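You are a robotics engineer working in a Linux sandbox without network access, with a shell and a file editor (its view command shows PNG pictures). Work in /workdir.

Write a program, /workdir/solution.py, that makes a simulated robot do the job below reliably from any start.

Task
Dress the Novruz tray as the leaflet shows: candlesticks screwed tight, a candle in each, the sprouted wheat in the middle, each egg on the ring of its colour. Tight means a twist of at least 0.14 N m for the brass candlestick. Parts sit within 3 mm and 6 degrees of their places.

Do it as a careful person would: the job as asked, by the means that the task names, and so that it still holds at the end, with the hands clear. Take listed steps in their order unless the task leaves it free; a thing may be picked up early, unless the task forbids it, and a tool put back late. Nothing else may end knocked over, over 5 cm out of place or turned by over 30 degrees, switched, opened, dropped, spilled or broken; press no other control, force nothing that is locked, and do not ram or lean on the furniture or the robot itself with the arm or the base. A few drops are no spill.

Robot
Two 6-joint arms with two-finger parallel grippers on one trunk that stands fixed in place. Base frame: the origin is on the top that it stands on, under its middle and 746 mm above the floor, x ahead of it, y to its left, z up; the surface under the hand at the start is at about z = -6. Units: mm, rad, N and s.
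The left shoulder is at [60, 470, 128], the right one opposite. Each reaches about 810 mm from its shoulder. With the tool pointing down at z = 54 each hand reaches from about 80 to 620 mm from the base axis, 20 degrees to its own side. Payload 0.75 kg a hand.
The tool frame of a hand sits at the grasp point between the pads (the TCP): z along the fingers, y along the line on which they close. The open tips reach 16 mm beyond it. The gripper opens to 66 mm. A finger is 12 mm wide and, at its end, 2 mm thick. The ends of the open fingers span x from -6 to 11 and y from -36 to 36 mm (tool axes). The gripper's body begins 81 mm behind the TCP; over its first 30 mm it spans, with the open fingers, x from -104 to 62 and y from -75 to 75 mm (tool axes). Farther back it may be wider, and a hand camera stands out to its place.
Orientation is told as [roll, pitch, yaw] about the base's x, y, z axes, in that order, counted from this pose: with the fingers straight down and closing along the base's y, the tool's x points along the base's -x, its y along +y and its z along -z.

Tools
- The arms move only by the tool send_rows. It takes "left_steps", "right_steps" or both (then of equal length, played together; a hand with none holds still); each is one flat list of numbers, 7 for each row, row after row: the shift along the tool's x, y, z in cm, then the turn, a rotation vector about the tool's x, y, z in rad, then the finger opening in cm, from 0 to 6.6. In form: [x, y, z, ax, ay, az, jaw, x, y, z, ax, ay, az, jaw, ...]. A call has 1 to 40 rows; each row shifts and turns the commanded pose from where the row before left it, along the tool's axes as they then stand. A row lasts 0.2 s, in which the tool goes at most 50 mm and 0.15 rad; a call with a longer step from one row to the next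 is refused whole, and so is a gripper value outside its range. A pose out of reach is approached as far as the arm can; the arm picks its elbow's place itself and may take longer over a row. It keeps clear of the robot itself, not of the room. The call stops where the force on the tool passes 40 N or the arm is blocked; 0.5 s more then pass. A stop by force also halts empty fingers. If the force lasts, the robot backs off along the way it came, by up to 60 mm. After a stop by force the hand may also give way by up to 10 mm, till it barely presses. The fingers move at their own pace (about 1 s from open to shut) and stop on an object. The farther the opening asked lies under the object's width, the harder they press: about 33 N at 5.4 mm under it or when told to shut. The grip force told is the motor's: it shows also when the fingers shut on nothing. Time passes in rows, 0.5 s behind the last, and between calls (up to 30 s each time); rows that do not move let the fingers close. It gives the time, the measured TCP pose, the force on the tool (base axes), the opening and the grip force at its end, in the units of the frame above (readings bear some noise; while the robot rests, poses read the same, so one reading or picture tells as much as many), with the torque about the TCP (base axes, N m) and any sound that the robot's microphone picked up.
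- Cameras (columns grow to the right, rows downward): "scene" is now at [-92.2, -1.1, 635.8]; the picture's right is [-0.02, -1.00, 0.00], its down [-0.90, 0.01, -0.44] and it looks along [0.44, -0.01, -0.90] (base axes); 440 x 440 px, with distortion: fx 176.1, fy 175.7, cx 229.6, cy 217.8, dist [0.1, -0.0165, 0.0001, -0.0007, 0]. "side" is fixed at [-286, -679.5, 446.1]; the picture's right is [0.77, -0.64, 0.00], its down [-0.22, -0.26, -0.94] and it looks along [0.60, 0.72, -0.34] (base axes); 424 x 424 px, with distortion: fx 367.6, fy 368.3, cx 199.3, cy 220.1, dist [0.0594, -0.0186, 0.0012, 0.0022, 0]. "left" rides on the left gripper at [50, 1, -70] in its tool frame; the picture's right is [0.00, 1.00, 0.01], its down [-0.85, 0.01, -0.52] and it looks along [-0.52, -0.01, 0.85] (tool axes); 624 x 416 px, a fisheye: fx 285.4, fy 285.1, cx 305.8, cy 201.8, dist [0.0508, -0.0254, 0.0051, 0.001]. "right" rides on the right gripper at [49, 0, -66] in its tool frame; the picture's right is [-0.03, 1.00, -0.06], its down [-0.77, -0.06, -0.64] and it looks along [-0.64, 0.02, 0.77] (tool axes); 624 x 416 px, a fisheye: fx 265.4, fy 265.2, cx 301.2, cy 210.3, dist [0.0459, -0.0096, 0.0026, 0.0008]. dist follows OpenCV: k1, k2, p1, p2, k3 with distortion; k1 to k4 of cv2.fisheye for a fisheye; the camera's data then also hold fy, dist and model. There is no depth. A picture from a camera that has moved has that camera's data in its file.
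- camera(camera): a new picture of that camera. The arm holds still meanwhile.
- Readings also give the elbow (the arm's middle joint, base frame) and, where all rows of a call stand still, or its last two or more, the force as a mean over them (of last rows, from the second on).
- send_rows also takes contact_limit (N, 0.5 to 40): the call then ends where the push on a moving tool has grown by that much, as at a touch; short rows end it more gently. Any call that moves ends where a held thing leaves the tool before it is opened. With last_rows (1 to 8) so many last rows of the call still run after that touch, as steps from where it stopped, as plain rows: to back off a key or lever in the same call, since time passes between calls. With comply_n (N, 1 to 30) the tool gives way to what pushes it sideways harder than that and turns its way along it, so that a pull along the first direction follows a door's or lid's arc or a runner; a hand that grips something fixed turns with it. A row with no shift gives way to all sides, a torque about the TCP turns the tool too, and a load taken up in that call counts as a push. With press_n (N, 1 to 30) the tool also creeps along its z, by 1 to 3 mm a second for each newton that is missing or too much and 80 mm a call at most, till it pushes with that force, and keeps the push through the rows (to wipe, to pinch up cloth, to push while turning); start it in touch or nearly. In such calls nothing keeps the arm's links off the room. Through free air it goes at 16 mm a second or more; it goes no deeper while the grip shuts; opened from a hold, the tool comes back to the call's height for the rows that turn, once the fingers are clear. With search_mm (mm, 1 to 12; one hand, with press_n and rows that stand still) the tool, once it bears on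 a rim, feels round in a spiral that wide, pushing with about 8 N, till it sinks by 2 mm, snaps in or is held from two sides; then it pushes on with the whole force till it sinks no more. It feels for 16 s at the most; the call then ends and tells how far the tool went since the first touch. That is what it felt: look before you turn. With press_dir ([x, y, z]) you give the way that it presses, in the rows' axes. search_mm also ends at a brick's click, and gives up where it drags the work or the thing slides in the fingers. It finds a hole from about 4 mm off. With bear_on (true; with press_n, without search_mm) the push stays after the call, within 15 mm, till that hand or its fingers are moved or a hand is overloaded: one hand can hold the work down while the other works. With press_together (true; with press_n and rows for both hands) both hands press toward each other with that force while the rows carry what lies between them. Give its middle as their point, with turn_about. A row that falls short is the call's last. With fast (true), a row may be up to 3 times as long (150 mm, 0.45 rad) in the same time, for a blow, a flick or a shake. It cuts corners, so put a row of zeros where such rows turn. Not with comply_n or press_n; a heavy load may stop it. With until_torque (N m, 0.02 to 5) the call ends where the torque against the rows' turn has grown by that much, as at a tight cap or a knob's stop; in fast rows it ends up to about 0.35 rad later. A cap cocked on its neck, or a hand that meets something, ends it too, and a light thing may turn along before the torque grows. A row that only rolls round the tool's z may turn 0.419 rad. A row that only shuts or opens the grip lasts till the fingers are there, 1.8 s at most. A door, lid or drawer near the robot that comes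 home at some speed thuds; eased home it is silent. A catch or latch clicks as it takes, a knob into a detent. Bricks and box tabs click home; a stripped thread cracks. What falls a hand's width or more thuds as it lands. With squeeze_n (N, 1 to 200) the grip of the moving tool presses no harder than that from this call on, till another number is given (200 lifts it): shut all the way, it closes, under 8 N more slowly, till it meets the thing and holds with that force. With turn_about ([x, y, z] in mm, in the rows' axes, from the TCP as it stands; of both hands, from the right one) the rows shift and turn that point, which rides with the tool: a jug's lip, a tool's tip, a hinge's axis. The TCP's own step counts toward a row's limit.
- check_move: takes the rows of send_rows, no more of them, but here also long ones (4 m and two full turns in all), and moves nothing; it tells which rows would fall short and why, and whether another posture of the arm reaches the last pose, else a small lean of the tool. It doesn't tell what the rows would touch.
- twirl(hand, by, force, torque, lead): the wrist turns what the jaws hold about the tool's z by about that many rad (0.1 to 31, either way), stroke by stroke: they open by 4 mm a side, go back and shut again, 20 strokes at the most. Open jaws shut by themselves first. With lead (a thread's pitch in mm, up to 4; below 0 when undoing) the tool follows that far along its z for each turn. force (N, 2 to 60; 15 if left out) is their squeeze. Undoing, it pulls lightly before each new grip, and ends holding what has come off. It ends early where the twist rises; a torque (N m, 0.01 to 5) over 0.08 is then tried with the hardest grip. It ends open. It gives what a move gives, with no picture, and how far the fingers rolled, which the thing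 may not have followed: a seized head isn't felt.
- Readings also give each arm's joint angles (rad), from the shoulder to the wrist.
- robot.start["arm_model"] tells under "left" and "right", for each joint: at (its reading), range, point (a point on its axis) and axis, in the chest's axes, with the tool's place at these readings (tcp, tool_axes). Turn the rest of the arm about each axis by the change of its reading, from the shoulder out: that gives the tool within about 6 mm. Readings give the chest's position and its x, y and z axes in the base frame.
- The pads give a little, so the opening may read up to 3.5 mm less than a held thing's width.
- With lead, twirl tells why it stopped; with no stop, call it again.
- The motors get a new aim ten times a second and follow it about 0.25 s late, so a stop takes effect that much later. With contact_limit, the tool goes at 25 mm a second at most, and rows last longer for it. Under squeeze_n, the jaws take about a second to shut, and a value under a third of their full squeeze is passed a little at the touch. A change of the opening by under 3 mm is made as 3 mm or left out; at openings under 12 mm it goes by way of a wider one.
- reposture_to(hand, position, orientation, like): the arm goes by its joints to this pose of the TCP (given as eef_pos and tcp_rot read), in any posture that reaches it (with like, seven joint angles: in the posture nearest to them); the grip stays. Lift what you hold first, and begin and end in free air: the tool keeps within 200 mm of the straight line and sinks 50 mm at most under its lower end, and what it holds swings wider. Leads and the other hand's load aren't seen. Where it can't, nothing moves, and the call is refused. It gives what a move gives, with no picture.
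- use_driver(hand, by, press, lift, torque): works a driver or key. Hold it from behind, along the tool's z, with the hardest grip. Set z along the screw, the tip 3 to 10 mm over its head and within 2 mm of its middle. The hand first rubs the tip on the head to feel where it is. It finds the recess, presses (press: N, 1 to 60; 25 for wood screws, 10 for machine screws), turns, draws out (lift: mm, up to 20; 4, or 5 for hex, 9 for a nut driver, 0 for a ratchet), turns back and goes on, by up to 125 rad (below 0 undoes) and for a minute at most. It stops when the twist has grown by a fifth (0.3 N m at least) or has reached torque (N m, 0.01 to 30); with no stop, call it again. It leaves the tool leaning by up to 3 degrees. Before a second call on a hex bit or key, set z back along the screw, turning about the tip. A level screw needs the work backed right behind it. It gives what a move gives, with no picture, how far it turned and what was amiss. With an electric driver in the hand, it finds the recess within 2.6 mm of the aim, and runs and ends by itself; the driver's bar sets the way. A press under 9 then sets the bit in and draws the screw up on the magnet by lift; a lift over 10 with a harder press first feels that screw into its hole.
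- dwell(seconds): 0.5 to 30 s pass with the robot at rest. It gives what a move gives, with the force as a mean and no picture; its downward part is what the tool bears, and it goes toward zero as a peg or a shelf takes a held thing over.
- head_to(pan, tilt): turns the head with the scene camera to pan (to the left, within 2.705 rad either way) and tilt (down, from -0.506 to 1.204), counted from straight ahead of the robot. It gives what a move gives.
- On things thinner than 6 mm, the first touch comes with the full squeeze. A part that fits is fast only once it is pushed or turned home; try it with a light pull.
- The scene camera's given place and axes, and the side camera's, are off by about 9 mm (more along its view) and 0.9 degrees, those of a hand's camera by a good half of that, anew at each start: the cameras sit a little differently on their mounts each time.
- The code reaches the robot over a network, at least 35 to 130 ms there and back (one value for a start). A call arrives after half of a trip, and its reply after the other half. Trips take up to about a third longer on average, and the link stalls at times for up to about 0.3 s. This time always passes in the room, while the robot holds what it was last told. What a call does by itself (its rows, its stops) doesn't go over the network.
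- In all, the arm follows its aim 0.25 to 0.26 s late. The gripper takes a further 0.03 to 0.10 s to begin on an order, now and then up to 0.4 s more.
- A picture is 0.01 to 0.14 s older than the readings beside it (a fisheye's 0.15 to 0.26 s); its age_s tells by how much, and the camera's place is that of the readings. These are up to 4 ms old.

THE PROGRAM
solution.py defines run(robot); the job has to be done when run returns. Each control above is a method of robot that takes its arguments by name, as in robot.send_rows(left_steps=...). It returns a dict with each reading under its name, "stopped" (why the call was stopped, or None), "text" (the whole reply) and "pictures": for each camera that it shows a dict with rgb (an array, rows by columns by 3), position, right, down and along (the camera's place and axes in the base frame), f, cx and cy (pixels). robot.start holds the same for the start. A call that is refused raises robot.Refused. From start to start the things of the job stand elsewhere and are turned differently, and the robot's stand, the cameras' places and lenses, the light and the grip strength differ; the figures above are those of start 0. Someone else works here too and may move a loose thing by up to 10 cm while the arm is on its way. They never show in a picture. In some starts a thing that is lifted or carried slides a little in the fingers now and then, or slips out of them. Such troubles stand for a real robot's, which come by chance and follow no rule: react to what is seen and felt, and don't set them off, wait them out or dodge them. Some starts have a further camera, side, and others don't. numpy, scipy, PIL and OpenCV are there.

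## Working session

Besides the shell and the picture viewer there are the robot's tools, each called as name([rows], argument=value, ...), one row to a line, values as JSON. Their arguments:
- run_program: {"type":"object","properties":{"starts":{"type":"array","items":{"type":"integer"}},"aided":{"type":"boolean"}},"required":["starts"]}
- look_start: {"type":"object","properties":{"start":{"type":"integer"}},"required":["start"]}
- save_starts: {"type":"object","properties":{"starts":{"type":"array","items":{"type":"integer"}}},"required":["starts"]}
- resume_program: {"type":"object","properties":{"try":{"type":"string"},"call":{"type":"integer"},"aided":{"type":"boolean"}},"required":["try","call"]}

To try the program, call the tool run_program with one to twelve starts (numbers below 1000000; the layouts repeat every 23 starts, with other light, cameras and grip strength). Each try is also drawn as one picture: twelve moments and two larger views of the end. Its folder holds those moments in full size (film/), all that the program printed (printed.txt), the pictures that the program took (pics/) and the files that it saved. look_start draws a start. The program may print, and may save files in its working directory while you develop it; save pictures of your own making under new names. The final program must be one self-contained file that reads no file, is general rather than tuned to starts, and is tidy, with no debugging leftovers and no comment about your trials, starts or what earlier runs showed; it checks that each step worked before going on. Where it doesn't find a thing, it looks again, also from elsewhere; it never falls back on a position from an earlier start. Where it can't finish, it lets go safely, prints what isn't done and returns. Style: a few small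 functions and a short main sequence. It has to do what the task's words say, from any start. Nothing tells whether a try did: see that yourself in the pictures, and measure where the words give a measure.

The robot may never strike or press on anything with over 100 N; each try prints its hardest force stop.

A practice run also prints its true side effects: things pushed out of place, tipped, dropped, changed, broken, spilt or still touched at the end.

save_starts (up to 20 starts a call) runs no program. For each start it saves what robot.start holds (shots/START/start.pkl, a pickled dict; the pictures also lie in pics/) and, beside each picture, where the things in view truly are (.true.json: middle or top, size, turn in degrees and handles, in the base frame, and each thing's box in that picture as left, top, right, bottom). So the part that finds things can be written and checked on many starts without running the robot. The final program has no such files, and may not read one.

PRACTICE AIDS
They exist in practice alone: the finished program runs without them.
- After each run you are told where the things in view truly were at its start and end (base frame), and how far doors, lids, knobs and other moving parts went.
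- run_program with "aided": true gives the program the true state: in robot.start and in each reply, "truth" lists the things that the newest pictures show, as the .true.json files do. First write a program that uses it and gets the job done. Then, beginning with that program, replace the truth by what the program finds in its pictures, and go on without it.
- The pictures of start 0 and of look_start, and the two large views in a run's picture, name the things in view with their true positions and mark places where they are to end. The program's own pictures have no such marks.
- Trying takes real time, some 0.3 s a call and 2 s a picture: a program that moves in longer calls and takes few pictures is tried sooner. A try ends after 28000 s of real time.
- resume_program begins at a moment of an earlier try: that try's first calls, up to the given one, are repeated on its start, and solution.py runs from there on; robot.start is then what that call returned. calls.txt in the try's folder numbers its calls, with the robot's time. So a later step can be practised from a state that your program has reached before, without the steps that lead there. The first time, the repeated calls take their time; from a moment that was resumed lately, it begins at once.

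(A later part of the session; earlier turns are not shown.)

```bash
cd /workdir && cat src/60_table.py src/70_plan.py
```

```text
# ---------------------------------------------------------------- the table and what lies on it


class Thing:
    """A thing on the table; its pose carries its scale, and is None while it is not known."""

    def __init__(self, name, model, colour=None):
        self.name, self.model, self.colour, self.pose = name, model, colour, None


def pillar(x, y, radius, height):
    points = grid(*[np.arange(-radius, radius + 1, 3)] * 2, [height])
    return points[norm(points[:, :2]) <= radius] + [x, y, 0]


ROBOT = np.vstack([pillar(0, 0, 30, 700), pillar(0, 0, 58, 25), pillar(60, 470, 75, 400), pillar(60, -470, 75, 400),
                   grid(np.arange(-150, 178, 3), np.r_[-578:-362:3, 364:580:3], [14])])


class Table:
    """The arms and all that is known of the table."""

    def __init__(self, robot):
        self.robot, self.arms = robot, [Arm(robot, side) for side in ("left", "right")]
        self.tray, self.leaflet = Thing("tray", TRAY), Thing("leaflet", LEAFLET)
        self.stand, self.board = Thing("egg stand", STAND), Thing("candle board", BOARD)
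        self.sticks = [Thing("candlestick", STICK, "brass") for _ in STUDS]
        self.candles = [Thing("candle", CANDLE, "red") for _ in STUDS]
        self.eggs = [Thing(colour + " egg", EGG, colour) for colour in RINGS]
        self.wheat = Thing("sprouted wheat", POT, "grass")
        self.things = [*self.eggs, self.wheat, *self.candles, *self.sticks]
        self.clutter, self.views = grid(np.arange(100, 520, 3), np.arange(-500, 500, 3), [135]), []

    def relief(self, without=None):
        known = [thing for thing in (self.tray, self.leaflet, self.stand, self.board, *self.things)
                 if thing.pose is not None and thing is not without]
        clouds = [apply(thing.pose, thing.model.cloud) for thing in known]
        return Relief(np.vstack([ROBOT, self.clutter, *clouds]), self.tray.pose[2, 3])

    def floor(self, x, y):
        """A place on the table top, as a pose with the things' scale."""
        return pose(size(self.tray.pose) * np.eye(3), [x, y, self.tray.pose[2, 3]])

    def park(self, arm):
        home = arm.joints(pose(DOWN, [300, arm.sign * 480, 240]))
        if abs(home - arm.q).max() > 0.15:
            travel(arm, home, self.relief())

    def use(self, arm):
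        """Make room for one arm."""
        self.park(self.arms[arm is self.arms[0]])
        return arm

    def picture(self, target, distance, relief, taken=(), axis=None, arm=None):
        arm = self.use(arm or self.arms[int(target[1] < 0)])
        travel(arm, vantage(arm, target, distance, relief, taken, axis), relief, rest=1)
        return arm.look()


def find_fixture(fixture, views, floor, extent, headings, spread=FLAT):
    groups = distinct(spot(fixture.model, None, views, floor, extent, headings, 4.0), 6, 4)
    fits = [fit(fixture.model, T, best_views(views, T[:3, 3] * [1, 1, 0], 4), (8, 6, 4, 3, 2, 2), spread)
            for group in groups for _, T in group]
    fixture.pose, support = max(fits, key=SECOND, default=(fixture.pose, 0))
    dbg(fixture.name, support, fixture.pose[:3, 3])


def find_cloth(table):
    """Points on the heaps of clothes, which rise from their borders."""
    xs, ys, z = np.arange(60, 700, 3.0), np.arange(-740, 740, 3.0), table.tray.pose[2, 3]
    heaps = False
    for colour in ("blue", "yellow"):
        patches = np.uint8(evidence(table.views, colour, xs, ys, z + 15)[2] > 0.45)
        heaps |= ndimage.binary_dilation(broad(patches, 3), iterations=2, mask=patches)
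    height = np.minimum(4 * ndimage.distance_transform_edt(heaps), 85).ravel()
    return (grid(xs, ys, [z]) + height[:, None] * Z)[height > 0]


def candidates(table, thing, views, floor, extent, places):
    """Poses that a thing may have, each with a rating up to 1; best first."""
    others = [other for other in table.things if other is not thing and other.pose is not None]
    taken = cKDTree(np.vstack([apply(other.pose, 0.5 * other.model.cloud[::9]) for other in others] + [ROBOT[:1]]))
    found = spot(thing.model, thing.colour, views, floor, extent, around(24), 2.0)
    rated = []
    for group in distinct([entry for entry in found if taken.query(entry[1][:3, 3])[0] > 14], places, 5):
        near = best_views(views, group[0][1][:3, 3], 4)
        T, _ = max((fit(thing.model, T, near, (6, 4, 3), freedom(thing, T)) for _, T in group), key=SECOND)
        T, support = fit(thing.model, T, near, (4, 3, 2), freedom(thing, T))
        rated.append((T, support * min(1, 2 * tinted(thing.model, thing.colour, T, near))))
    return sorted(rated, key=SECOND, reverse=True)


def freedom(thing, T):
    """Things with a flat foot stand straight, if they stand."""
    return UPRIGHT if thing.model is not EGG and tilt(T) < 0.5 else LOOSE


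def survey(table):
    """Picture the whole table, and note the fixtures, the clothes and every thing that shows clearly."""
    relief, table.views = table.relief(), []
    for arm in table.arms:
        for x, y in [(130, 420), (290, 420), (450, 400), (450, 220), (330, 40), (290, 220), (130, 160)]:
            table.views.append(table.picture(np.array([x, arm.sign * y, 0]), 340, relief))
    whole = table.floor(310, 0), (320, 600)
    find_fixture(table.stand, table.views, *whole, around(72)[:18])
    find_fixture(table.board, table.views, *whole, around(72))
    table.clutter = find_cloth(table)
    for thing in table.things:
        if thing.pose is None:
            found = candidates(table, thing, table.views, *whole, 8)
            thing.pose = next((T for T, rating in found if rating > 0.4), None)
            dbg('survey', thing.name, [(T[:3, 3].round().tolist(), round(float(r), 2)) for T, r in found[:3]], truly(table, thing))


def inspect(table, thing, T, arm=None):
    """Look closely for a thing where it should have the pose T; tells whether it is there or near."""
    relief, views = table.relief(thing), []
    for _ in range(3):
        for _ in range(2):
            views.append(table.picture(T[:3, 3], 150 + thing.model.parts[0].top, relief, views[-1:], unit(T[:3, 2]), arm))
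        found = candidates(table, thing, views[-2:], table.floor(*T[:2, 3]), (150, 150), 3)
        if not found or found[0][1] < 0.25:
            break
        expected, (T, support) = T, polish(thing.model, found[0][0], views[-2:], freedom(thing, found[0][0]))
        dbg('inspect', thing.name, T[:3, 3], tilt(T), support, [round(float(r), 2) for _, r in found], truly(table, thing, T))
        shot(thing, T, views[-2:])
        sideways = min(abs(unit(view.pose[:3, 3] - T[:3, 3]) @ unit(T[:3, 2])) for view in views[-2:]) < 0.85
        if support > 0.5 and sideways and norm(T[:3, 3] - expected[:3, 3]) < 45:
            thing.pose = T
            return views[-2:]
    thing.pose = None
    return []


def locate(table, thing, arm=None):
    """Find a thing's exact pose: where it was last seen, or else anywhere on the table."""
    views = thing.pose is not None and inspect(table, thing, thing.pose, arm)
    if views:
        return views
    for fresh in (False, True):
        if fresh:
            survey(table)
        for T, rating in candidates(table, thing, table.views, table.floor(310, 0), (320, 600), 8)[:3]:
            views = rating > 0.25 and inspect(table, thing, T)
            if views:
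                return views
    raise Setback("it is nowhere to be seen")


def get_bearings(table):
    """Find the tray and the leaflet, calibrate both arms on the tray and survey the table."""
    view = View(table.robot.start["pictures"]["scene"])
    table.tray.pose = spot_tray(view, -5, [290, 20], 280)
    table.clutter = table.clutter[abs(table.clutter[:, 1] - table.tray.pose[1, 3]) > 170]
    behind = shift([table.tray.pose[0, 3] + 350, 40, -5]), (220, 480), np.radians(np.arange(-15, 16, 3))
    find_fixture(table.leaflet, [view], *behind, (1, 1, 5, 25, 25, 12))
    table.leaflet.pose = shift(-25 * X) @ table.leaflet.pose
    table.park(table.arms[0])
    sightings = sum((sight_tray(table.use(arm), table.tray.pose, table.relief()) for arm in table.arms[::-1]), [])
    table.tray.pose, misses = calibrate(table.arms, sightings, table.tray.pose)
    dbg('calibrated', table.tray.pose[:3, 3], size(table.tray.pose) * 270, misses)
    table.park(table.arms[0])
    view = View(table.robot.camera(camera="scene")["pictures"]["scene"])
    seen = spot_tray(view, table.tray.pose[2, 3], table.tray.pose[:3, 3], 200)
    view.pose[:3, :3] = swing(*(T[:3, 3] - view.pose[:3, 3] for T in (seen, table.tray.pose))) @ view.pose[:3, :3]
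    find_fixture(table.leaflet, [view], *behind, (1, 1, 5, 25, 25, 12))
    survey(table)
    leaflet = pose(swing(table.leaflet.pose[:3, 2], Z) @ table.leaflet.pose[:3, :3], [*table.leaflet.pose[:2, 3], table.tray.pose[2, 3] + 265])
    table.leaflet.pose, support = fit(LEAFLET, leaflet, table.views, (10, 8, 6, 4, 3), FLAT)
    dbg('leaflet', support, truly(table, table.leaflet, table.leaflet.pose @ shift([-45, 0, -132.5])))


# ---------------------------------------------------------------- planning grasps and regrasps

# Heights on the axis at which a thing is held, its width there, how much wider the fingers open, the place on
# the pads and the squeeze.
Hold = collections.namedtuple("Hold", "heights width spare pad squeeze")
HOLDS = {EGG: Hold([-2.5], 44, 12, (2.5, 0, 8), 12), STICK: Hold([19], 28, 14, (0, 0, 7), 30),
         POT: Hold([-17], 56, 14, (2.5, 0, 8), 15), CANDLE: Hold([5, 30], 19, 20, (2.5, 0, 9), 20)}
LEANS, TURNS = np.radians(np.arange(-180, 180, 9)), around(36)


def opening(thing):
    return min(HOLDS[thing.model].width * size(thing.pose) + HOLDS[thing.model].spare, 66)


def grasps(thing):
    """Tool poses in the thing's frame that hold it across its axis; a lean of zero comes from its top."""
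    hold = HOLDS[thing.model]
    height, lean = grid(hold.heights, LEANS).T
    return pose(rot(np.outer(lean, Y)) @ DOWN, np.outer(height * size(thing.pose), Z)) @ shift(np.negative(hold.pad))


def retreat(tool):
    """The way up along which a thing slides out from between the fingers."""
    return unit(Z - tool[..., :3, 1] * tool[..., 2:3, 1])


def options(arm, T, holds, gap, relief, failed=()):
    """The tool poses, and their costs, for each hold turned about the axis of a thing at T."""
    tools = rigid(T) @ pose(rot(np.outer(TURNS, Z)), np.zeros(3)) @ holds[:, None]
    costs = np.full(tools.shape[:2], np.inf)
    able = (tools[..., 2, 2] < -0.45) & (abs(tools[..., 2, 1]) < 0.55)
    for back in (0, 30):
        if able.any():
            able[able] = in_range(arm.joints(shift(back * retreat(tools[able])) @ tools[able]))
    if able.any():
        chosen = tools[able]
        q = arm.joints(chosen)
        risk = np.maximum(relief.risk(arm, q, gap, 6), relief.risk(arm, arm.joints(shift(30 * retreat(chosen)) @ chosen), gap, 6))
        cramp = np.exp(-np.minimum(q - JOINT_LOW, JOINT_HIGH - q).min(1) / 0.1)
        costs[able] = (3 * risk ** 3 + 10 * np.maximum(risk - 1, 0) + cramp + 0.4 * (1 + chosen[:, 2, 2]) + 2 * chosen[:, 2, 1] ** 2
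                       + 0.03 * abs(q[:, 5]) + sum(np.exp(-np.sum((chosen - tool)[:, :3, :3] ** 2, (1, 2)) * 4) for tool in failed))
    return tools, costs


def rests(table, thing, goal, relief):
    """Poses in which a thing can be set down for a new grip, with their costs."""
    scale, middle = size(thing.pose), (thing.pose[:3, 3] + goal[:3, 3]) / 2
    spots = grid(np.arange(100, 430, 40), np.arange(-440, 441, 40), [0])
    tops = relief.top[relief.cells(spots[:, None] + circles([(5, 0), (20, 0), (32, 0), (44, 0)]))]
    spots = (spots + tops[:, :1] * Z)[(np.ptp(tops, axis=1) < 1) & (tops[:, 0] < table.tray.pose[2, 3] + 10)]
    spots = spots[np.argsort(norm(spots - middle))][:40]
    lying = {EGG: (100, 21.4), STICK: (81, 19.6), POT: (95, 27), CANDLE: (90, 9.6)}[thing.model]
    poses = [(pose(scale * rot(heading * Z) @ rot(np.radians(lying[0]) * Y), spot + scale * lying[1] * Z), 1.0)
             for spot in spots[::5] for heading in around(8)]
    if thing.model is EGG:
        seats = apply(table.stand.pose, NESTS + (12 + EGG_SEAT) * Z)
        seats = [seat for seat in seats if relief.clearance(seat + circles([(15, -8)])).min() > 6]
    else:
        centre = apply(table.tray.pose, TRAY_FLOOR * Z)
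        free = thing.model is not POT and relief.clearance(centre + 25 * Z) > 10
        seats = np.vstack([spots] + [centre] * int(free)) - scale * thing.model.parts[0].foot * Z
    return poses + [(pose(scale * np.eye(3), seat), 0.0) for seat in seats]


def plan(table, thing, goal, failed):
    """The first transfer of the cheapest series that brings a thing to its goal: arm, tool pose and where to."""
    relief, holds, gap = table.relief(thing), grasps(thing), opening(thing)

    def cheapest(T):
        return np.concatenate([options(arm, T, holds, gap, relief)[1].min(1) for arm in table.arms])

    tools, costs = map(np.concatenate, zip(*[options(arm, thing.pose, holds, gap, relief, failed) for arm in table.arms]))
    stops, arrive = [goal], cheapest(goal)[None]
    if thing.model is STICK:
        arrive[0, np.tile(holds[:, 2, 2] > -0.999, 2)] = np.inf
    if (costs.min(1) + arrive).min() > 1.6:
        poses, fees = zip(*rests(table, thing, goal, relief))
        there = np.array([cheapest(T) for T in poses])
        fees = 1.2 + np.array(fees) + [(norm(T[:3, 3] - thing.pose[:3, 3]) + norm(T[:3, 3] - goal[:3, 3])) / 2000 for T in poses]
        for _ in range(3):
            arrive = np.vstack([arrive[0], there + (fees + (there + arrive.min(0)).min(1))[:, None]])
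        stops += poses
    totals = costs.min(1) + arrive
    stop, hold = np.unravel_index(totals.argmin(), totals.shape)
    if totals.min() > 60:
        raise Setback("there is no way to take hold of it")
    dbg('plan', thing.name, table.arms[hold // len(holds)].side, 'lean', np.degrees(LEANS[hold % len(LEANS)]), 'pick', costs[hold].min(), 'total', totals.min(), 'to', stop and stops[stop][:3, 3], tilt(stops[stop]))
    return table.arms[hold // len(holds)], tools[hold, costs[hold].argmin()], stops[stop]
```

```bash
cd /workdir && cat src/80_hands.py src/90_main.py dev/rec.py dev/util.py
```

```text
# ---------------------------------------------------------------- picking up and setting down


def aligned(T, like):
    """The pose T of a round thing, turned about its axis to be as like another pose as can be."""
    return pose(swing(like[:3, 2], T[:3, 2]) @ like[:3, :3], T[:3, 3])


def track_tray(table, views):
    """Update the tray's pose from views that show it."""
    T, _ = fit(TRAY_OUTLINE, table.tray.pose, views, (8, 6, 4), FLAT)
    T, support = fit(TRAY, T, views, (4, 3, 2, 1.5), FLAT)
    dbg('tray', (T - table.tray.pose)[:3, 3], support)
    if support < 0.3:
        raise Setback("the tray is not where it was")
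    table.tray.pose = T


def in_hand(arm, thing, held):
    """Look at the held thing; gives its pose in the tool's frame, and the view."""
    if abs(arm.gap + 1.5 - HOLDS[thing.model].width * size(held)) > 7:
        raise Setback("it is not held as meant")
    view = arm.look()
    T, support = polish(thing.model, arm.tool() @ held, [view], LOOSE, (12, 9, 6, 4, 3, 2))
    dbg('held', (inv(arm.tool()) @ T - held)[:3, 3], np.degrees(angle(T[:3, 2], (arm.tool() @ held)[:3, 2])), support, 'tilt', tilt(T), truly(None, thing, T))
    shot(thing, T, [view])
    if support < 0.25:
        raise Setback("it does not show between the fingers")
    return aligned(inv(arm.tool()) @ T, held), view


def pick(table, thing, arm, tool):
    """Grasp a thing and lift it; gives its pose in the tool's frame."""
    hold, arm.jaw = HOLDS[thing.model], opening(thing)
    travel(table.use(arm), arm.joints(shift(30 * retreat(tool)) @ tool), table.relief(), rest=1)
    view = arm.look()
    T, support = fit(thing.model, thing.pose, [view], (10, 7, 5, 3, 2), np.multiply(freedom(thing, thing.pose), 0.2))
    dbg('hover', (T - thing.pose)[:3, 3], np.degrees(angle(T[:3, 2], thing.pose[:3, 2])), support, truly(table, thing, T))
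    shot(thing, T, [view])
    if support < 0.3 or tinted(thing.model, thing.colour, T, [view]) < 0.25:
        raise Setback("it has been moved")
    tool, thing.pose = aligned(T, thing.pose) @ inv(thing.pose) @ tool, aligned(T, thing.pose)
    arm.settle(shift(18 * retreat(tool)) @ tool, np.array(hold.pad), 2.5, 3)
    arm.settle(tool, np.array(hold.pad), 1.2, 4)
    arm.grip(0, hold.squeeze)
    held = inv(arm.tool()) @ thing.pose
    held[1, 3] = 0
    arm.follow(arm.line(arm.q, 40 * Z), pace=20)
    return in_hand(arm, thing, held)[0]


def carry(table, thing, arm, held, target):
    """Bring the held thing to a little above the pose target; gives that pose, turned as it is held."""
    relief = table.relief(thing)
    tools, costs = (part[0] for part in options(arm, target, inv(rigid(held))[None], opening(thing), relief))
    q = arm.joints(shift(22 * Z) @ tools)
    best = np.argmin(costs + 0.05 * abs(q - arm.q).max(1))
    dbg('carry', costs[best], q[best])
    if costs[best] > 30:
        raise Setback("it cannot be set down as it is held")
    arm.load = apply(held, thing.model.cloud[::11])
    try:
        travel(arm, q[best], relief, rest=1)
    finally:
        arm.load = arm.load[:0]
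    return tools[best] @ held


def release(thing, arm):
    arm.grip(opening(thing))
    arm.follow(arm.line(arm.q, 30 * retreat(arm.tool())), pace=15)


def put(table, thing, arm, held, target):
    """Set the held thing down at the pose target."""
    target = carry(table, thing, arm, held, target)
    held, view = in_hand(arm, thing, held)
    place = inv(table.tray.pose) @ target
    on_tray = norm(place[:2, 3]) < TRAY_RADIUS
    if on_tray:
        track_tray(table, [view])
        shot(table.tray, table.tray.pose, [view])
        target = table.tray.pose @ place
    tool, foot = target @ inv(held), apply(held, thing.model.parts[0].foot * Z)
    thing.pose = target
    depth = size(held) * {STICK: 7, CANDLE: 20, POT: 9, EGG: 0}[thing.model] * on_tray
    arm.settle(shift((depth + 3) * Z) @ tool, foot, 0.7, 6)
    if on_tray and norm(place[:2, 3]) > 50 and thing.model in (STICK, CANDLE):
        arm.send([[0] * 7] * 5, press_n=8, search_mm=4, press_dir=(-Z @ arm.tool()[:3, :3]).tolist())
        arm.aim, arm.adrift = arm.q, True
        dbg('pressed', apply(arm.tool(), foot) - apply(tool, foot), REC.last)
        if thing.model is STICK:
            for _ in range(2):
                arm.read(arm.robot.twirl(hand=arm.side, by=25, force=25, torque=0.2, lead=1))
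                dbg('twirled', apply(arm.tool(), foot) - apply(tool, foot), arm.gap, REC.last)
            arm.aim = arm.q
    else:
        arm.settle(shift(-0.5 * Z) @ tool, foot, 1, 1)
    release(thing, arm)


# ---------------------------------------------------------------- the job


def bring(table, thing, place):
    """Bring a thing to its place on the tray and see that it sits there."""
    arm, failed = None, []
    for _ in range(6):
        checkpoint(table)
        try:
            views = locate(table, thing, arm)
            if norm(apply(inv(table.tray.pose), thing.pose[:3, 3]) - place) < 20:
                track_tray(table, views)
                off = apply(inv(table.tray.pose), thing.pose[:3, 3]) - place
                dbg('RESULT', thing.name, off, tilt(thing.pose), truly(table, thing))
                if norm(off[:2]) < 2 and abs(off[2]) < 4 and tilt(thing.pose) < 4:
                    return True
            arm, tool, stop = plan(table, thing, table.tray.pose @ shift(place), failed)
            failed.append(tool)
            put(table, thing, arm, pick(table, thing, arm, tool), stop)
            failed.pop()
        except Setback as setback:
            dbg('SETBACK', thing.name, setback)
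            if arm and not arm.jaw:
                raise
    return False


def run(robot):
    table = Table(robot)
    get_bearings(table)
    work(table)


def work(table):
    for stick, stud in zip(table.sticks, STUDS):
        if not hasattr(stick, 'done'): stick.done = bring(table, stick, stud + (STUD_SEAT + 27.5) * Z)
    if not hasattr(table.wheat, 'done'): table.wheat.done = bring(table, table.wheat, (TRAY_FLOOR + 50) * Z)
    for egg in sorted(table.eggs, key=lambda egg: apply(table.tray.pose, np.array(RINGS[egg.colour]))[1]):
        if not hasattr(egg, 'done'): egg.done = bring(table, egg, RINGS[egg.colour] + (RING_TOP + EGG_SEAT) * Z)
    for candle, stud in zip(table.candles, sorted(STUDS, key=lambda stud: -apply(table.tray.pose, np.array(stud))[1])):
        if not hasattr(candle, 'done'): candle.done = bring(table, candle, stud + (STUD_SEAT + 35 + 62.8) * Z)


import pickle, time as _time, traceback, os, json, io
class Recorder:
    def __init__(s,robot):
        s.r=robot; s.start=robot.start; s.Refused=robot.Refused; s.f=open('log.pkl','wb'); s.n=0; s.truth=robot.start.get('truth'); s.t=0; s.tray=None; s.last=''; s.table=None
        s.dump('start',{},robot.start)
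    def dump(s,name,kw,rep):
        if isinstance(rep,dict):
            s.tray=next((t for t in rep.get('truth',[]) if 'tray' in t['name']),s.tray)
            rep=dict(rep); rep['pictures']={k:dict(p,rgb=cv2.imencode('.png',p['rgb'])[1].tobytes()) for k,p in rep.get('pictures',{}).items()}
        pickle.dump((name,kw,rep),s.f); s.f.flush()
    def __getattr__(s,name):
        def call(**kw):
            s.n+=1
            try: rep=getattr(s.r,name)(**kw)
            except s.Refused as e: s.dump(name,kw,str(e)); dbg('REFUSED',name,e); raise
            s.last={x:v for x,v in rep.items() if not x.startswith(('left_','right_','chest','head','left j','right j')) and x not in('text','time','truth','pictures','arm_model') and v}
            s.truth=rep.get('truth',s.truth); s.t=rep.get('time',s.t); s.dump(name,kw,rep); return rep
        return call
_run=run
def dbg(*a):
    with open('lead.txt' if a[0] in('LEAD','creep') else 'dbg.txt','a') as f, np.printoptions(precision=1,suppress=True,linewidth=200): print(f'[{REC.n} {REC.t:.0f}s]',*[round(float(x),2) if isinstance(x,(float,np.floating)) else x for x in a],file=f)
def truly(table,thing,T=None):
    table=REC.table=table or REC.table; T=thing.pose if T is None else T
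    if REC.tray is None or T is None: return ''
    tr=REC.tray; G=rigid(table.tray.pose)@inv(pose(rot(Z*np.radians(tr['yaw'])),[*tr['centre'][:2],tr['foot_top_z'][0]]))
    c=[t for t in REC.truth if set(thing.name.split())<=set(t['name'].split()) and 'size' in t]
    if not c: return '<?>'
    t=min(c,key=lambda t:norm(t['centre']-T[:3,3])); return '<err %.1f %.1f %.1f tilt %s>'%(*(T[:3,3]-apply(G,np.array(t['centre']))),t['tilt'])
def shot(thing,T,views):
    with open('shots.pkl','ab') as f: pickle.dump((REC.n,thing.name,T,[(v.call,v.pose,v.arm.tool(v.q)) for v in views]),f)
_vi=View.__init__
def _vinit(s,p): _vi(s,p); s.call=REC.n
View.__init__=_vinit
def _things(t): return [t.tray,t.leaflet,t.stand,t.board,*t.things]
def checkpoint(t):
    REC.table=t
    st=dict(arms=[{k:v for k,v in a.__dict__.items() if k!='robot'} for a in t.arms],things=[{k:v for k,v in a.__dict__.items() if k!='model'} for a in _things(t)],clutter=np.float32(t.clutter),views=[(getattr(v,'dir',os.getcwd()),v.call,v.pose) for v in t.views],tray=REC.tray)
    pickle.dump(st,open(f'ck{REC.n}.pkl','wb')); dbg('CK')
def restore(path,robot):
    import sys; sys.path.insert(0,'/workdir/dev'); import util
    st=pickle.load(open(path,'rb')); logs={d:util.readlog(d) for d in {v[0] for v in st['views']}}
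    robot.start=util.start(0); t=Table(robot); robot.tray=st['tray']
    for a,d in zip(t.arms+_things(t),st['arms']+st['things']): a.__dict__.update(d)
    t.clutter=st['clutter']
    for d,c,P in st['views']:
        v=View(list(logs[d][c][2]['pictures'].values())[0]); v.pose=P; v.dir=d; v.call=c; t.views.append(v)
    return t
def run(robot):
    global REC
    REC=Recorder(robot); t=_time.process_time()
    if robot.start.get('time',1)>0:
        path=open('/workdir/dev/resume.txt').read().strip(); table=restore(path,REC); n=int(path.split('ck')[-1][:-4])
        for _ in range(n): REC.dump('skip',{},'')
        REC.n=n; work(table)
    else: _run(REC)
    dbg('cpu',_time.process_time()-t)
import json,glob,os,pickle,cv2,numpy as np
def loadpic(path):
    p=json.load(open(path[:-4]+'.json')); p['rgb']=cv2.imread(path)[...,::-1].copy(); p['path']=path
    for k in ['position','right','down','along','dist']: p[k]=np.array(p[k],float)
    return p
def start(s): return pickle.load(open(f'/workdir/shots/{s}/start.pkl','rb'))
def truth(s): return json.load(open(f'/workdir/shots/{s}/pics/000_scene.true.json'))['things']
def sheet(ims,cols,path,scale=1):
    h=max(i.shape[0] for i in ims); w=max(i.shape[1] for i in ims)
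    ims=[cv2.copyMakeBorder(np.ascontiguousarray(i),0,h-i.shape[0],0,w-i.shape[1],0) for i in ims]
    ims+=[ims[0]*0]*(-len(ims)%cols)
    o=np.vstack([np.hstack(ims[i:i+cols]) for i in range(0,len(ims),cols)])
    if scale!=1: o=cv2.resize(o,None,fx=scale,fy=scale,interpolation=cv2.INTER_AREA if scale<1 else cv2.INTER_CUBIC)
    cv2.imwrite('/workdir/v/'+path,o[...,::-1] if o.ndim==3 else o)
def rundir(t,s=None):
    return f'/workdir/runs/{int(t):03d}_start{s}'
def readlog(d,pics=True):
    f=open(d+'/log.pkl','rb'); L=[]
    while True:
        try: n,k,r=pickle.load(f)
        except Exception: return L
        if isinstance(r,dict) and pics:
            for p in r['pictures'].values(): p['rgb']=cv2.imdecode(np.frombuffer(p['rgb'],np.uint8),1)
        L.append((n,k,r))
def overlay(view,items,zoom=3,pad=25,box=None,size=None):
    "items: list of (uv array, colour)"
    allp=np.vstack([u for u,c in items]) if box is None else np.array(box)
    H,W=view.rgb.shape[:2]
    x0,y0=np.clip(allp.min(0)-pad,0,[W-20,H-20]).astype(int); x1,y1=np.clip(allp.max(0)+pad,[x0+10,y0+10],[W,H]).astype(int)
    if size: zoom=size/max(x1-x0,y1-y0)
    im=cv2.resize(view.lens['rgb'][y0:y1,x0:x1],None,fx=zoom,fy=zoom,interpolation=cv2.INTER_CUBIC)
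    for uv,c in items:
        for u in uv: cv2.circle(im,tuple(np.round((((u-[x0,y0]+.5)*zoom)-.5)*16).astype(int).tolist()),12,c,-1,cv2.LINE_AA,4)
    return im
def views_of(t,s,View):
    out=pickle.load(open(rundir(t,s)+'/out.pkl','rb')); V=[]
    L=None
    for v in out['views']:
        if v['pic']['rgb'] is None:
            L=L or readlog(rundir(t,s)); v['pic']=L[v['call']][2]['pictures'][v['side']]
        w=View(v['pic']); w.pose=v['pose']; w.d=v; w.tag=v['tag']; V.append(w)
    return out,V
```

```bash
cd /workdir; echo ------; cat runs/010_start15/dbg.txt | cut -c1-260 | sed -n '20,400p' | grep -v "settle" | head -150
```

```text
------
[20 34s] travel 0.0
[22 37s] sight 0.86
[22 37s] travel 0.0
[25 39s] sight 0.88
[25 39s] travel 0.0
[27 43s] sight 0.85
[27 43s] travel 0.0
[29 45s] sight 0.86
[29 45s] travel 0.0
[31 49s] sight 0.89
[31 49s] travel 0.9
[33 53s] sight 0.82
[33 53s] calibrated [264.4  -0.   -2.7] 256.9 [0.4 0.2 0.3 0.4 0.2 0.2 0.4 0.4 0.3 0.2 0.3 0.7 0.3 0.4]
[33 53s] travel 0.7
[35 57s] leaflet 0.96 [557.8  64.4 256. ]
[35 57s] travel 1.3
[37 61s] travel 0.0
[39 63s] travel 0.0
[41 65s] travel 0.0
[43 67s] travel 0.0
[45 70s] travel 0.0
[47 71s] travel 0.0
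[49 74s] travel 0.7
[50 77s] travel 1.3
[52 80s] travel 0.0
[54 82s] travel 0.0
[56 85s] travel 0.0
[58 87s] travel 0.0
[61 89s] travel 0.0
[63 91s] travel 0.0
[65 94s] egg stand 0.88 [231.1 258.8   4.8]
[65 94s] candle board 0.79 [ 290.7 -306.5    4.8]
[65 94s] survey green egg [([70.0, 196.0, 15.0], 0.97), ([324.0, -48.0, 18.0], 0.36), ([224.0, -362.0, 38.0], 0.36)] <err -0.2 1.2 -1.5 tilt 101>
[65 94s] survey blue egg [([374.0, 335.0, 16.0], 0.89), ([343.0, 41.0, 15.0], 0.31), ([383.0, 149.0, 15.0], 0.0)] <err 2.3 -0.6 -0.5 tilt 101>
[65 94s] survey red egg [([383.0, 149.0, 15.0], 0.93), ([615.0, -602.0, 9.0], 0.55), ([204.0, 63.0, 17.0], 0.42)] <err 0.5 -1.7 -2.1 tilt 85>
[65 94s] survey yellow egg [([204.0, 389.0, 16.0], 0.96), ([173.0, -196.0, 16.0], 0.25), ([186.0, -41.0, 25.0], 0.23)] <err 1.8 1.4 0.1 tilt 101>
[65 94s] survey sprouted wheat [([229.0, -365.0, 54.0], 0.56), ([79.0, 202.0, 47.0], 0.18), ([249.0, -363.0, 20.0], 0.16)] <err -2.9 1.9 1.4 tilt 0>
[65 94s] survey candle [([366.0, -281.0, 67.0], 0.83), ([339.0, -246.0, 67.0], 0.78), ([423.0, 120.0, 54.0], 0.37)] <err -1.4 -0.5 3.1 tilt 0>
[65 94s] survey candle [([339.0, -246.0, 67.0], 0.78), ([423.0, 120.0, 54.0], 0.37), ([383.0, 162.0, 64.0], 0.3)] <err -1.9 -0.5 3.0 tilt 0>
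[65 94s] survey candlestick [([175.0, -201.0, 17.0], 0.73), ([398.0, -227.0, 16.0], 0.58), ([377.0, -223.0, 14.0], 0.39)] <err -1.3 0.1 0.8 tilt 81>
[65 94s] survey candlestick [([398.0, -227.0, 16.0], 0.58), ([377.0, -223.0, 14.0], 0.39), ([203.0, -34.0, 17.0], 0.34)] <err -0.6 -0.9 -0.2 tilt 81>
[65 94s] leaflet 0.33 <err 9.1 -0.9 0.5 tilt 0>
[65 94s] CK
[65 94s] travel 0.0
[67 124s] travel 0.0
[69 127s] inspect candlestick [ 174.8 -200.9   17.1] 81.56 0.76 [0.65, 0.26, 0.07] <err -1.2 0.0 0.8 tilt 81>
[69 127s] plan candlestick right lean 54.0 pick 1.2 total 2.68 to [260.  -80.   31.8] 0.0
[69 127s] travel 5.44
[71 134s] hover [ 0.4 -0.9  2. ] 1.62 0.55 <err -0.8 -0.9 2.9 tilt 81>
[74 139s] grip 0 25.8
[76 140s] held [0.4 0.6 0.6] 0.79 0.51 tilt 78.75 <err -1.4 -1.3 2.1 tilt 80>
[76 140s] carry 0.19 [ 1.5  0.6  1.7 -1.1  1.1 -1. ]
[76 140s] travel 8.41
[78 145s] held [ 1.2  0.2 -1.5] 1.08 0.79 tilt 1.01 <err -1.1 -0.8 4.0 tilt 2>
[78 145s] tray [0.5 0.1 0. ] 0.8
[85 166s] pressed [0.1 6.9 4.7] {'stopped': 'stopped in row 5 (right hand): it sank and bears again, or is held from two sides; the commanded pose is now the measured one', 'the right tool went since the first touch': [-2.4, 6.2, -7.5], 'stopped in row 5 (righ
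[86 190s] twirled [ 2.7 26.4  9. ] 0.0 {'stopped': 'the grip shut on nothing', 'fingers rolled': 3.665, 'strokes': 2}
[87 192s] twirled [ 2.7 26.4  9. ] 0.0 {'stopped': 'the jaws are shut, and hold nothing'}
[88 194s] grip 40.64 39.9
[89 196s] CK
[89 196s] travel 0.0
[91 198s] travel 0.9
[95 204s] inspect candlestick [291.6 -72.5  24.5] 79.52 0.58 [0.4, 0.37, 0.29] <err -2.1 -0.5 1.2 tilt 80>
[95 204s] plan candlestick right lean -45.0 pick 0.11 total 1.52 to [260.  -80.   31.8] 0.0
[95 204s] travel 0.3
[97 213s] hover [ 1.2 -0.3  1.2] 3.24 0.56 <err -0.9 -0.9 2.4 tilt 80>
[101 219s] grip 0 26.0
[103 220s] held [0.1 0.1 1.1] 3.36 0.54 tilt 83.23 <err -1.4 -0.9 1.8 tilt 82>
[103 220s] carry 0.2 [ 0.8  0.7  1.4  0.7  1.4 -2.2]
[103 220s] travel 1.2
[105 224s] held [ 0.  -0.1 -0.1] 0.19 0.57 tilt 0.66 <err 0.0 -0.1 1.7 tilt 1>
[105 224s] tray [-0.9  1.2  0.1] 0.52
[112 248s] pressed [-4.9  7.9  3. ] {'stopped': 'stopped in row 5 (right hand): it sank and bears again, or is held from two sides; the commanded pose is now the measured one', 'the right tool went since the first touch': [-5.8, 8.6, -8.2], 'stopped in row 5 (
[113 306s] twirled [-5.6 37.7  9.6] 0.0 {'stopped': 'the grip shut on nothing', 'fingers rolled': 4.276, 'strokes': 3}
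[114 308s] twirled [-5.6 37.7  9.6] 0.0 {'stopped': 'the jaws are shut, and hold nothing'}
[115 310s] grip 40.64 39.9
[116 312s] CK
[116 312s] travel 0.3
[119 315s] travel 0.0
[121 319s] inspect candlestick [234.5 -66.   22.5] 83.29 0.57 [0.37, 0.03, 0.0] <err -0.4 -5.3 -0.8 tilt 81>
[121 319s] plan candlestick right lean -36.0 pick 1.88 total 3.23 to [260.  -80.   31.9] 0.0
[121 319s] travel 0.3
[123 326s] hover [-0.1  1.4  2.8] 0.48 0.7 <err -0.5 -4.0 2.0 tilt 81>
[129 333s] grip 0 26.0
[132 335s] held [ 1.  -0.2  1.5] 1.04 0.51 tilt 81.39 <err -0.7 -4.2 1.9 tilt 80>
[132 335s] carry 0.13 [ 1.4  0.5  1.6 -0.8  1.   1.7]
[132 335s] travel 1.3
[134 340s] held [ 0.6  0.4 -0.7] 2.19 0.61 tilt 2.17 <err -2.2 -3.2 2.2 tilt 1>
[134 340s] tray [-1.5 -3.9 -0. ] 0.56
[141 364s] pressed [ 0.7  0.7 10.9] {'the right tool went since the first touch': [-1.2, -0.7, -0.3]}
[142 403s] twirled [6.2 8.6 8.5] 0.0 {'stopped': 'the grip shut on nothing', 'fingers rolled': 0.14, 'strokes': 1}
[143 405s] twirled [6.2 8.6 8.5] 0.0 {'stopped': 'the jaws are shut, and hold nothing'}
[144 407s] grip 40.64 39.9
[145 409s] CK
[145 409s] travel 0.0
[148 411s] travel 0.0
[151 415s] inspect candlestick [289.  -85.6  13.4] 79.43 0.3 [0.3, 0.28, 0.17] <err 2.3 -5.7 -11.0 tilt 77>
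[151 415s] travel 0.0
[153 419s] travel 0.0
[155 422s] inspect candlestick [287.3 -79.3  25. ] 79.42 0.6 [0.34, 0.31, 0.22] <err 0.6 0.5 0.7 tilt 77>
[155 422s] plan candlestick right lean 45.0 pick 0.8 total 2.25 to [262.5  -2.6  31.9] 0.0
[155 422s] travel 0.7
[157 431s] hover [ 2.3 -0.6  1.8] 3.71 0.55 <err 2.8 -0.1 2.5 tilt 77>
[160 436s] grip 0 26.7
[162 438s] held [-0.2 -0.3  1.6] 0.39 0.49 tilt 75.86 <err 2.2 0.4 1.8 tilt 77>
[162 438s] carry 0.16 [ 1.5  0.7  1.3 -0.9  1.1 -1.3]
[162 438s] travel 1.2
[164 442s] held [ 0.7  1.4 -2.5] 2.52 0.7 tilt 2.71 <err -0.4 -1.4 4.6 tilt 2>
[164 442s] tray [1.2 0.5 0. ] 0.76
[169 449s] grip 40.64 40.5
[170 450s] CK
[170 450s] travel 1.2
[172 453s] travel 0.0
[175 458s] inspect candlestick [265.4   2.3  29.8] 0.02 0.33 [0.3, 0.28, 0.03] <err -0.3 1.5 -0.5 tilt 0>
[175 458s] travel 0.0
[177 462s] travel 0.0
[179 465s] inspect candlestick [265.    3.9  29.3] 0.01 0.41 [0.4, 0.31, 0.04] <err -0.7 3.0 -1.0 tilt 0>
[179 465s] travel 0.0
[181 469s] travel 0.0
[183 473s] inspect candlestick [265.4   3.4  29.1] 0.01 0.33 [0.33, 0.27, 0.05] <err -0.4 2.5 -1.2 tilt 0>
[183 473s] travel 0.0
[185 480s] travel 0.0
[187 482s] inspect candlestick [181.  -60.4  14.2] 71.43 0.33 [0.32, 0.17, 0.08] <err -84.7 -61.3 -16.1 tilt 0>
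[187 482s] travel 17.14
[188 485s] SETBACK candlestick right hand out of reach, approached as far as the arm can
[188 485s] CK
[188 485s] travel 15.47
[189 489s] SETBACK candlestick right hand out of reach, approached as far as the arm can
[189 489s] CK
[189 489s] travel 16.77
[192 494s] travel 1.0
[194 498s] inspect candlestick [ 398.9 -227.5   18.3] 81.13 0.73 [0.74, 0.33, 0.1] <err 2.0 0.3 2.0 tilt 81>
[194 498s] plan candlestick right lean -90.0 pick 1.03 total 5.13 to [260.  -80.   24.3] 81.0
[194 498s] travel 2.0
[196 506s] hover [-0.7  0.3 -0.1] 1.7 0.71 <err 1.3 0.6 1.9 tilt 81>
[199 511s] grip 0 26.0
[201 513s] held [ 0.4  0.3 -0.4] 0.28 0.7 tilt 82.83 <err 1.1 0.4 2.6 tilt 80>
[201 513s] carry 0.02 [ 1.1  0.6  1.5 -0.1  0.9  0.3]
[201 513s] travel 1.6
[203 518s] held [-0.5  0.2  0.5] 1.11 0.58 tilt 79.86 <err -0.1 -0.3 1.9 tilt 79>
[203 518s] tray [-0.   0.8  0.1] 0.65
[210 543s] pressed [-1.9  4.3 -0.2] {'the right tool went since the first touch': [-1.0, 2.9, -1.8]}
[211 588s] twirled [46.2 67.6  1.3] 24.6 {'stopped': 'the arm has no room for the strokes', 'fingers rolled': 2.059, 'strokes': 6}
[212 602s] twirled [46.5 64.1 -0.8] 0.0 {'stopped': 'the grip shut on nothing'}
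[213 604s] grip 40.64 39.9
[214 606s] CK
[214 606s] travel 0.3
[217 609s] travel 0.0
[219 611s] inspect candlestick [288.1 -37.9  25.5] 80.41 0.7 [0.49, 0.14, 0.03] <err -0.1 -0.2 2.1 tilt 80>
[219 611s] travel 0.0
```

```bash
cd /workdir && ls runs/010_start15 runs/010_start15/film; cat dev/calls.py; cat runs/010_start15/printed.txt | tail -20; cat dev/t4.py; cat shots/15/pics/000_scene.true.json | head -c 4000
```

```text
runs/010_start15:
calls.txt
ck116.pkl
ck145.pkl
ck170.pkl
ck188.pkl
ck189.pkl
ck214.pkl
ck65.pkl
ck89.pkl
dbg.txt
film
film.png
lead.txt
log.pkl
pics
printed.txt
shots.pkl
solution.py

runs/010_start15/film:
00_0s.png
01_18s.png
02_45s.png
03_63s.png
04_82s.png
05_134s.png
06_204s.png
07_248s.png
08_344s.png
09_431s.png
10_543s.png
11_646s.png
import sys; from util import *
L=readlog(rundir(*sys.argv[1:3]),False); a,b=int(sys.argv[3]),int(sys.argv[4])
for i,(n,k,r) in list(enumerate(L))[a:b+1]:
    s=k.get('hand') or k.get('camera') or ('left' if 'left_steps' in k else 'right')
    kk={x:(len(v)//7 if 'steps' in x else v) for x,v in k.items() if x not in('like','orientation','position','hand')}
    if n=='camera' or isinstance(r,str): print(i,n,s,r if isinstance(r,str) else ''); continue
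    extra={x:v for x,v in r.items() if not x.startswith(('left_','right_','chest','head','left j','right j')) and x not in('text','time','truth','pictures','arm_model') and v}
    print(i,r['time'],n if n!='send_rows' else '',kk,r[s+'_eef_pos'],r[s+'_tcp_rot'],'F',r[s+'_force'],'gap',r[s+'_finger_gap'],r[s+'_gripper_force'],extra or '')
    else: _run(REC)
          ~~~~^^^^^
  File "solution.py", line 1151, in run
    work(table)
    ~~~~^^^^^^^
  File "solution.py", line 1156, in work
    if not hasattr(stick, 'done'): stick.done = bring(table, stick, stud + (STUD_SEAT + 27.5) * Z)
                                                ~~~~~^^^^^^^^^^^^^^^^^^^^^^^^^^^^^^^^^^^^^^^^^^^^^
  File "solution.py", line 1139, in bring
    put(table, thing, arm, pick(table, thing, arm, tool), stop)
    ~~~^^^^^^^^^^^^^^^^^^^^^^^^^^^^^^^^^^^^^^^^^^^^^^^^^^^^^^^^
  File "solution.py", line 1106, in put
    arm.settle(shift((depth + 3) * Z) @ tool, foot, 0.7, 6)
    ~~~~~~~~~~^^^^^^^^^^^^^^^^^^^^^^^^^^^^^^^^^^^^^^^^^^^^^
  File "solution.py", line 622, in settle
    self.follow([goal], pace=12)
    ~~~~~~~~~~~^^^^^^^^^^^^^^^^^
  File "solution.py", line 605, in follow
    raise Setback(trouble)
<run_path>.Setback: stopped in row 9 (right hand): the force on the tool passed its limit at 40 N (the readings are from after the stop); the commanded pose is now the measured one
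from sol import *; from util import *
np.set_printoptions(precision=2,suppress=True,linewidth=170)
def rect(w,T,e1,e2,r1,r2,res=0.25,step=10):
    a=np.arange(*r1,res); b=np.arange(*r2,res)
    P=a[None,:,None]*e1+b[:,None,None]*e2
    uv=np.float32(w.project(apply(T,P.reshape(-1,3))).reshape(len(b),len(a),2))
    im=cv2.remap(w.lens['rgb'],uv[...,0],uv[...,1],cv2.INTER_CUBIC)
    im=np.uint8(255*(im/255)**0.6); g=im.copy()
    for v in range(int(np.ceil(r1[0]/step)*step),r1[1],step):
        x=int((v-r1[0])/res); cv2.line(g,(x,0),(x,len(b)),(0,255,255),1); cv2.putText(im,str(v),(x+1,10),0,0.35,(255,255,0))
    for v in range(int(np.ceil(r2[0]/step)*step),r2[1],step):
        y=int((v-r2[0])/res); cv2.line(g,(0,y),(len(a),y),(0,255,255),1); cv2.putText(im,str(v),(0,y-1),0,0.35,(255,255,0))
    return cv2.addWeighted(im,.8,g,.2,0)
if __name__=='__main__':
    out,V=views_of(5,0,View); H=[w for w in V if w.tag in('hand','jaw')]
    for w in H:
        if w.tag=='hand': print(apply(inv(w.d['other']),w.pose[:3,3]),w.d['ogap'])
    sheet([w.lens['rgb'] for w in H],4,'a.png',0.7)
def gauge(tray,s):
    tr=truth(s%23)[0]; return pose(tray[:3,:3]/size(tray),tray[:3,3])@inv(pose(rot(Z*np.radians(tr['yaw'])),[*tr['centre'][:2],tr['foot_top_z'][0]]))
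SETS=[(8,s) for s in (4,8,9,11,15,16,18,19)]+[(5,0),(5,22)]
def show(m,T,w,size=260,reach=2):
    M=w.match(m,T,reach); P,_,_=m.edges(apply(inv(T),w.pose[:3,3]))
    return overlay(w,[(w.project(apply(T,P)),(0,255,255)),(M.targets,(255,0,255))],size=size,pad=8)
def side(w,T,hw,hh,res):
    e=apply(inv(T),w.pose[:3,3]); return rect(w,T,unit(np.cross(Z,e)),Z,(-hw,hw),(-hh,hh),res,5)
{"time_s": 0.0, "things": [{"name": "copper novruz tray", "centre": [266.0, 1.0, 8.0], "size": [257.0, 257.0, 19.0], "yaw": -98.0, "tilt": 0, "foot_top_z": [-1.0, 18.0], "box": [168, 156, 246, 224]}, {"name": "green dyed egg", "centre": [72.0, 196.0, 18.0], "size": [42.0, 42.0, 54.0], "yaw": 64.0, "tilt": 101, "foot_top_z": [-16.0, 52.0], "box": [133, 239, 149, 256]}, {"name": "blue dyed egg", "centre": [373.0, 337.0, 18.0], "size": [42.0, 42.0, 54.0], "yaw": -151.0, "tilt": 101, "foot_top_z": [-12.0, 49.0], "box": [100, 156, 116, 169]}, {"name": "yellow dyed egg", "centre": [203.0, 389.0, 18.0], "size": [42.0, 42.0, 54.0], "yaw": 68.0, "tilt": 101, "foot_top_z": [-12.0, 49.0], "box": [73, 200, 90, 217]}, {"name": "red dyed egg", "centre": [384.0, 152.0, 19.0], "size": [42.0, 42.0, 54.0], "yaw": 144.0, "tilt": 85, "foot_top_z": [-9.0, 47.0], "box": [155, 152, 170, 165]}, {"name": "red novruz candle", "centre": [343.0, -244.0, 66.0], "size": [19.0, 19.0, 120.0], "yaw": -91.0, "tilt": 0, "foot_top_z": [6.0, 126.0], "box": [275, 141, 291, 166]}, {"name": "red novruz candle", "centre": [369.0, -279.0, 66.0], "size": [19.0, 19.0, 120.0], "yaw": -14.0, "tilt": 0, "foot_top_z": [6.0, 126.0], "box": [284, 134, 301, 163]}, {"name": "pot of sprouted wheat", "centre": [234.0, -366.0, 54.0], "size": [53.0, 53.0, 95.0], "yaw": 120.0, "tilt": 0, "foot_top_z": [6.0, 101.0], "box": [312, 169, 346, 200]}, {"name":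 "brass candlestick", "centre": [178.0, -200.0, 18.0], "size": [40.0, 40.0, 52.0], "yaw": 102.0, "tilt": 81, "foot_top_z": [-6.0, 42.0], "box": [262, 203, 282, 217]}, {"name": "brass candlestick", "centre": [401.0, -225.0, 18.0], "size": [40.0, 40.0, 52.0], "yaw": -7.0, "tilt": 81, "foot_top_z": [-6.0, 42.0], "box": [264, 143, 276, 161]}, {"name": "leaflet", "centre": [503.0, 61.0, 131.0], "size": [420.0, 193.0, 265.0], "yaw": -87.0, "tilt": 0, "foot_top_z": [-1.0, 264.0], "box": [112, 43, 256, 160]}, {"name": "candle board", "centre": [295.0, -305.0, 15.0], "size": [181.0, 181.0, 32.0], "yaw": -81.0, "tilt": 0, "foot_top_z": [-1.0, 31.0], "box": [263, 153, 334, 207]}, {"name": "egg stand", "centre": [231.0, 259.0, 8.0], "size": [162.0, 162.0, 19.0], "yaw": -75.0, "tilt": 0, "foot_top_z": [-1.0, 18.0], "box": [100, 175, 158, 231]}, {"name": "blue jeans", "centre": [298.0, 502.0, 33.0], "corners": [[348.0, 405.0, 40.0], [459.0, 586.0, 23.0], [206.0, 592.0, 1.0], [182.0, 479.0, 8.0]], "top_z": 96.0, "own_corners": [[460.0, 574.0, 22.0], [313.0, 605.0, 24.0], [206.0, 592.0, 1.0], [270.0, 501.0, 5.0]], "lies_open": 0.24, "neck": [211.0, 509.0, 0.0], "box": [8, 140, 93, 218]}, {"name": "yellow t-shirt", "centre": [414.0, -550.0, 34.0], "corners": [[362.0, -658.0, 6.0], [502.0, -579.0, 9.0], [470.0, -435.0, 3.0], [312.0, -532.0, 5.0]], "top_z": 127.0, "own_corners": [[410.0, -469.0, 0.0], [436.0, -542.0, 0.0], [318.0, -576.0, 0.0], [480.0, -482.0, 1.0]], "lies_open": 0.17, "neck": [371.0, -646.0, 0.0], "box": [323, 113, 405, 175]}]}
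```

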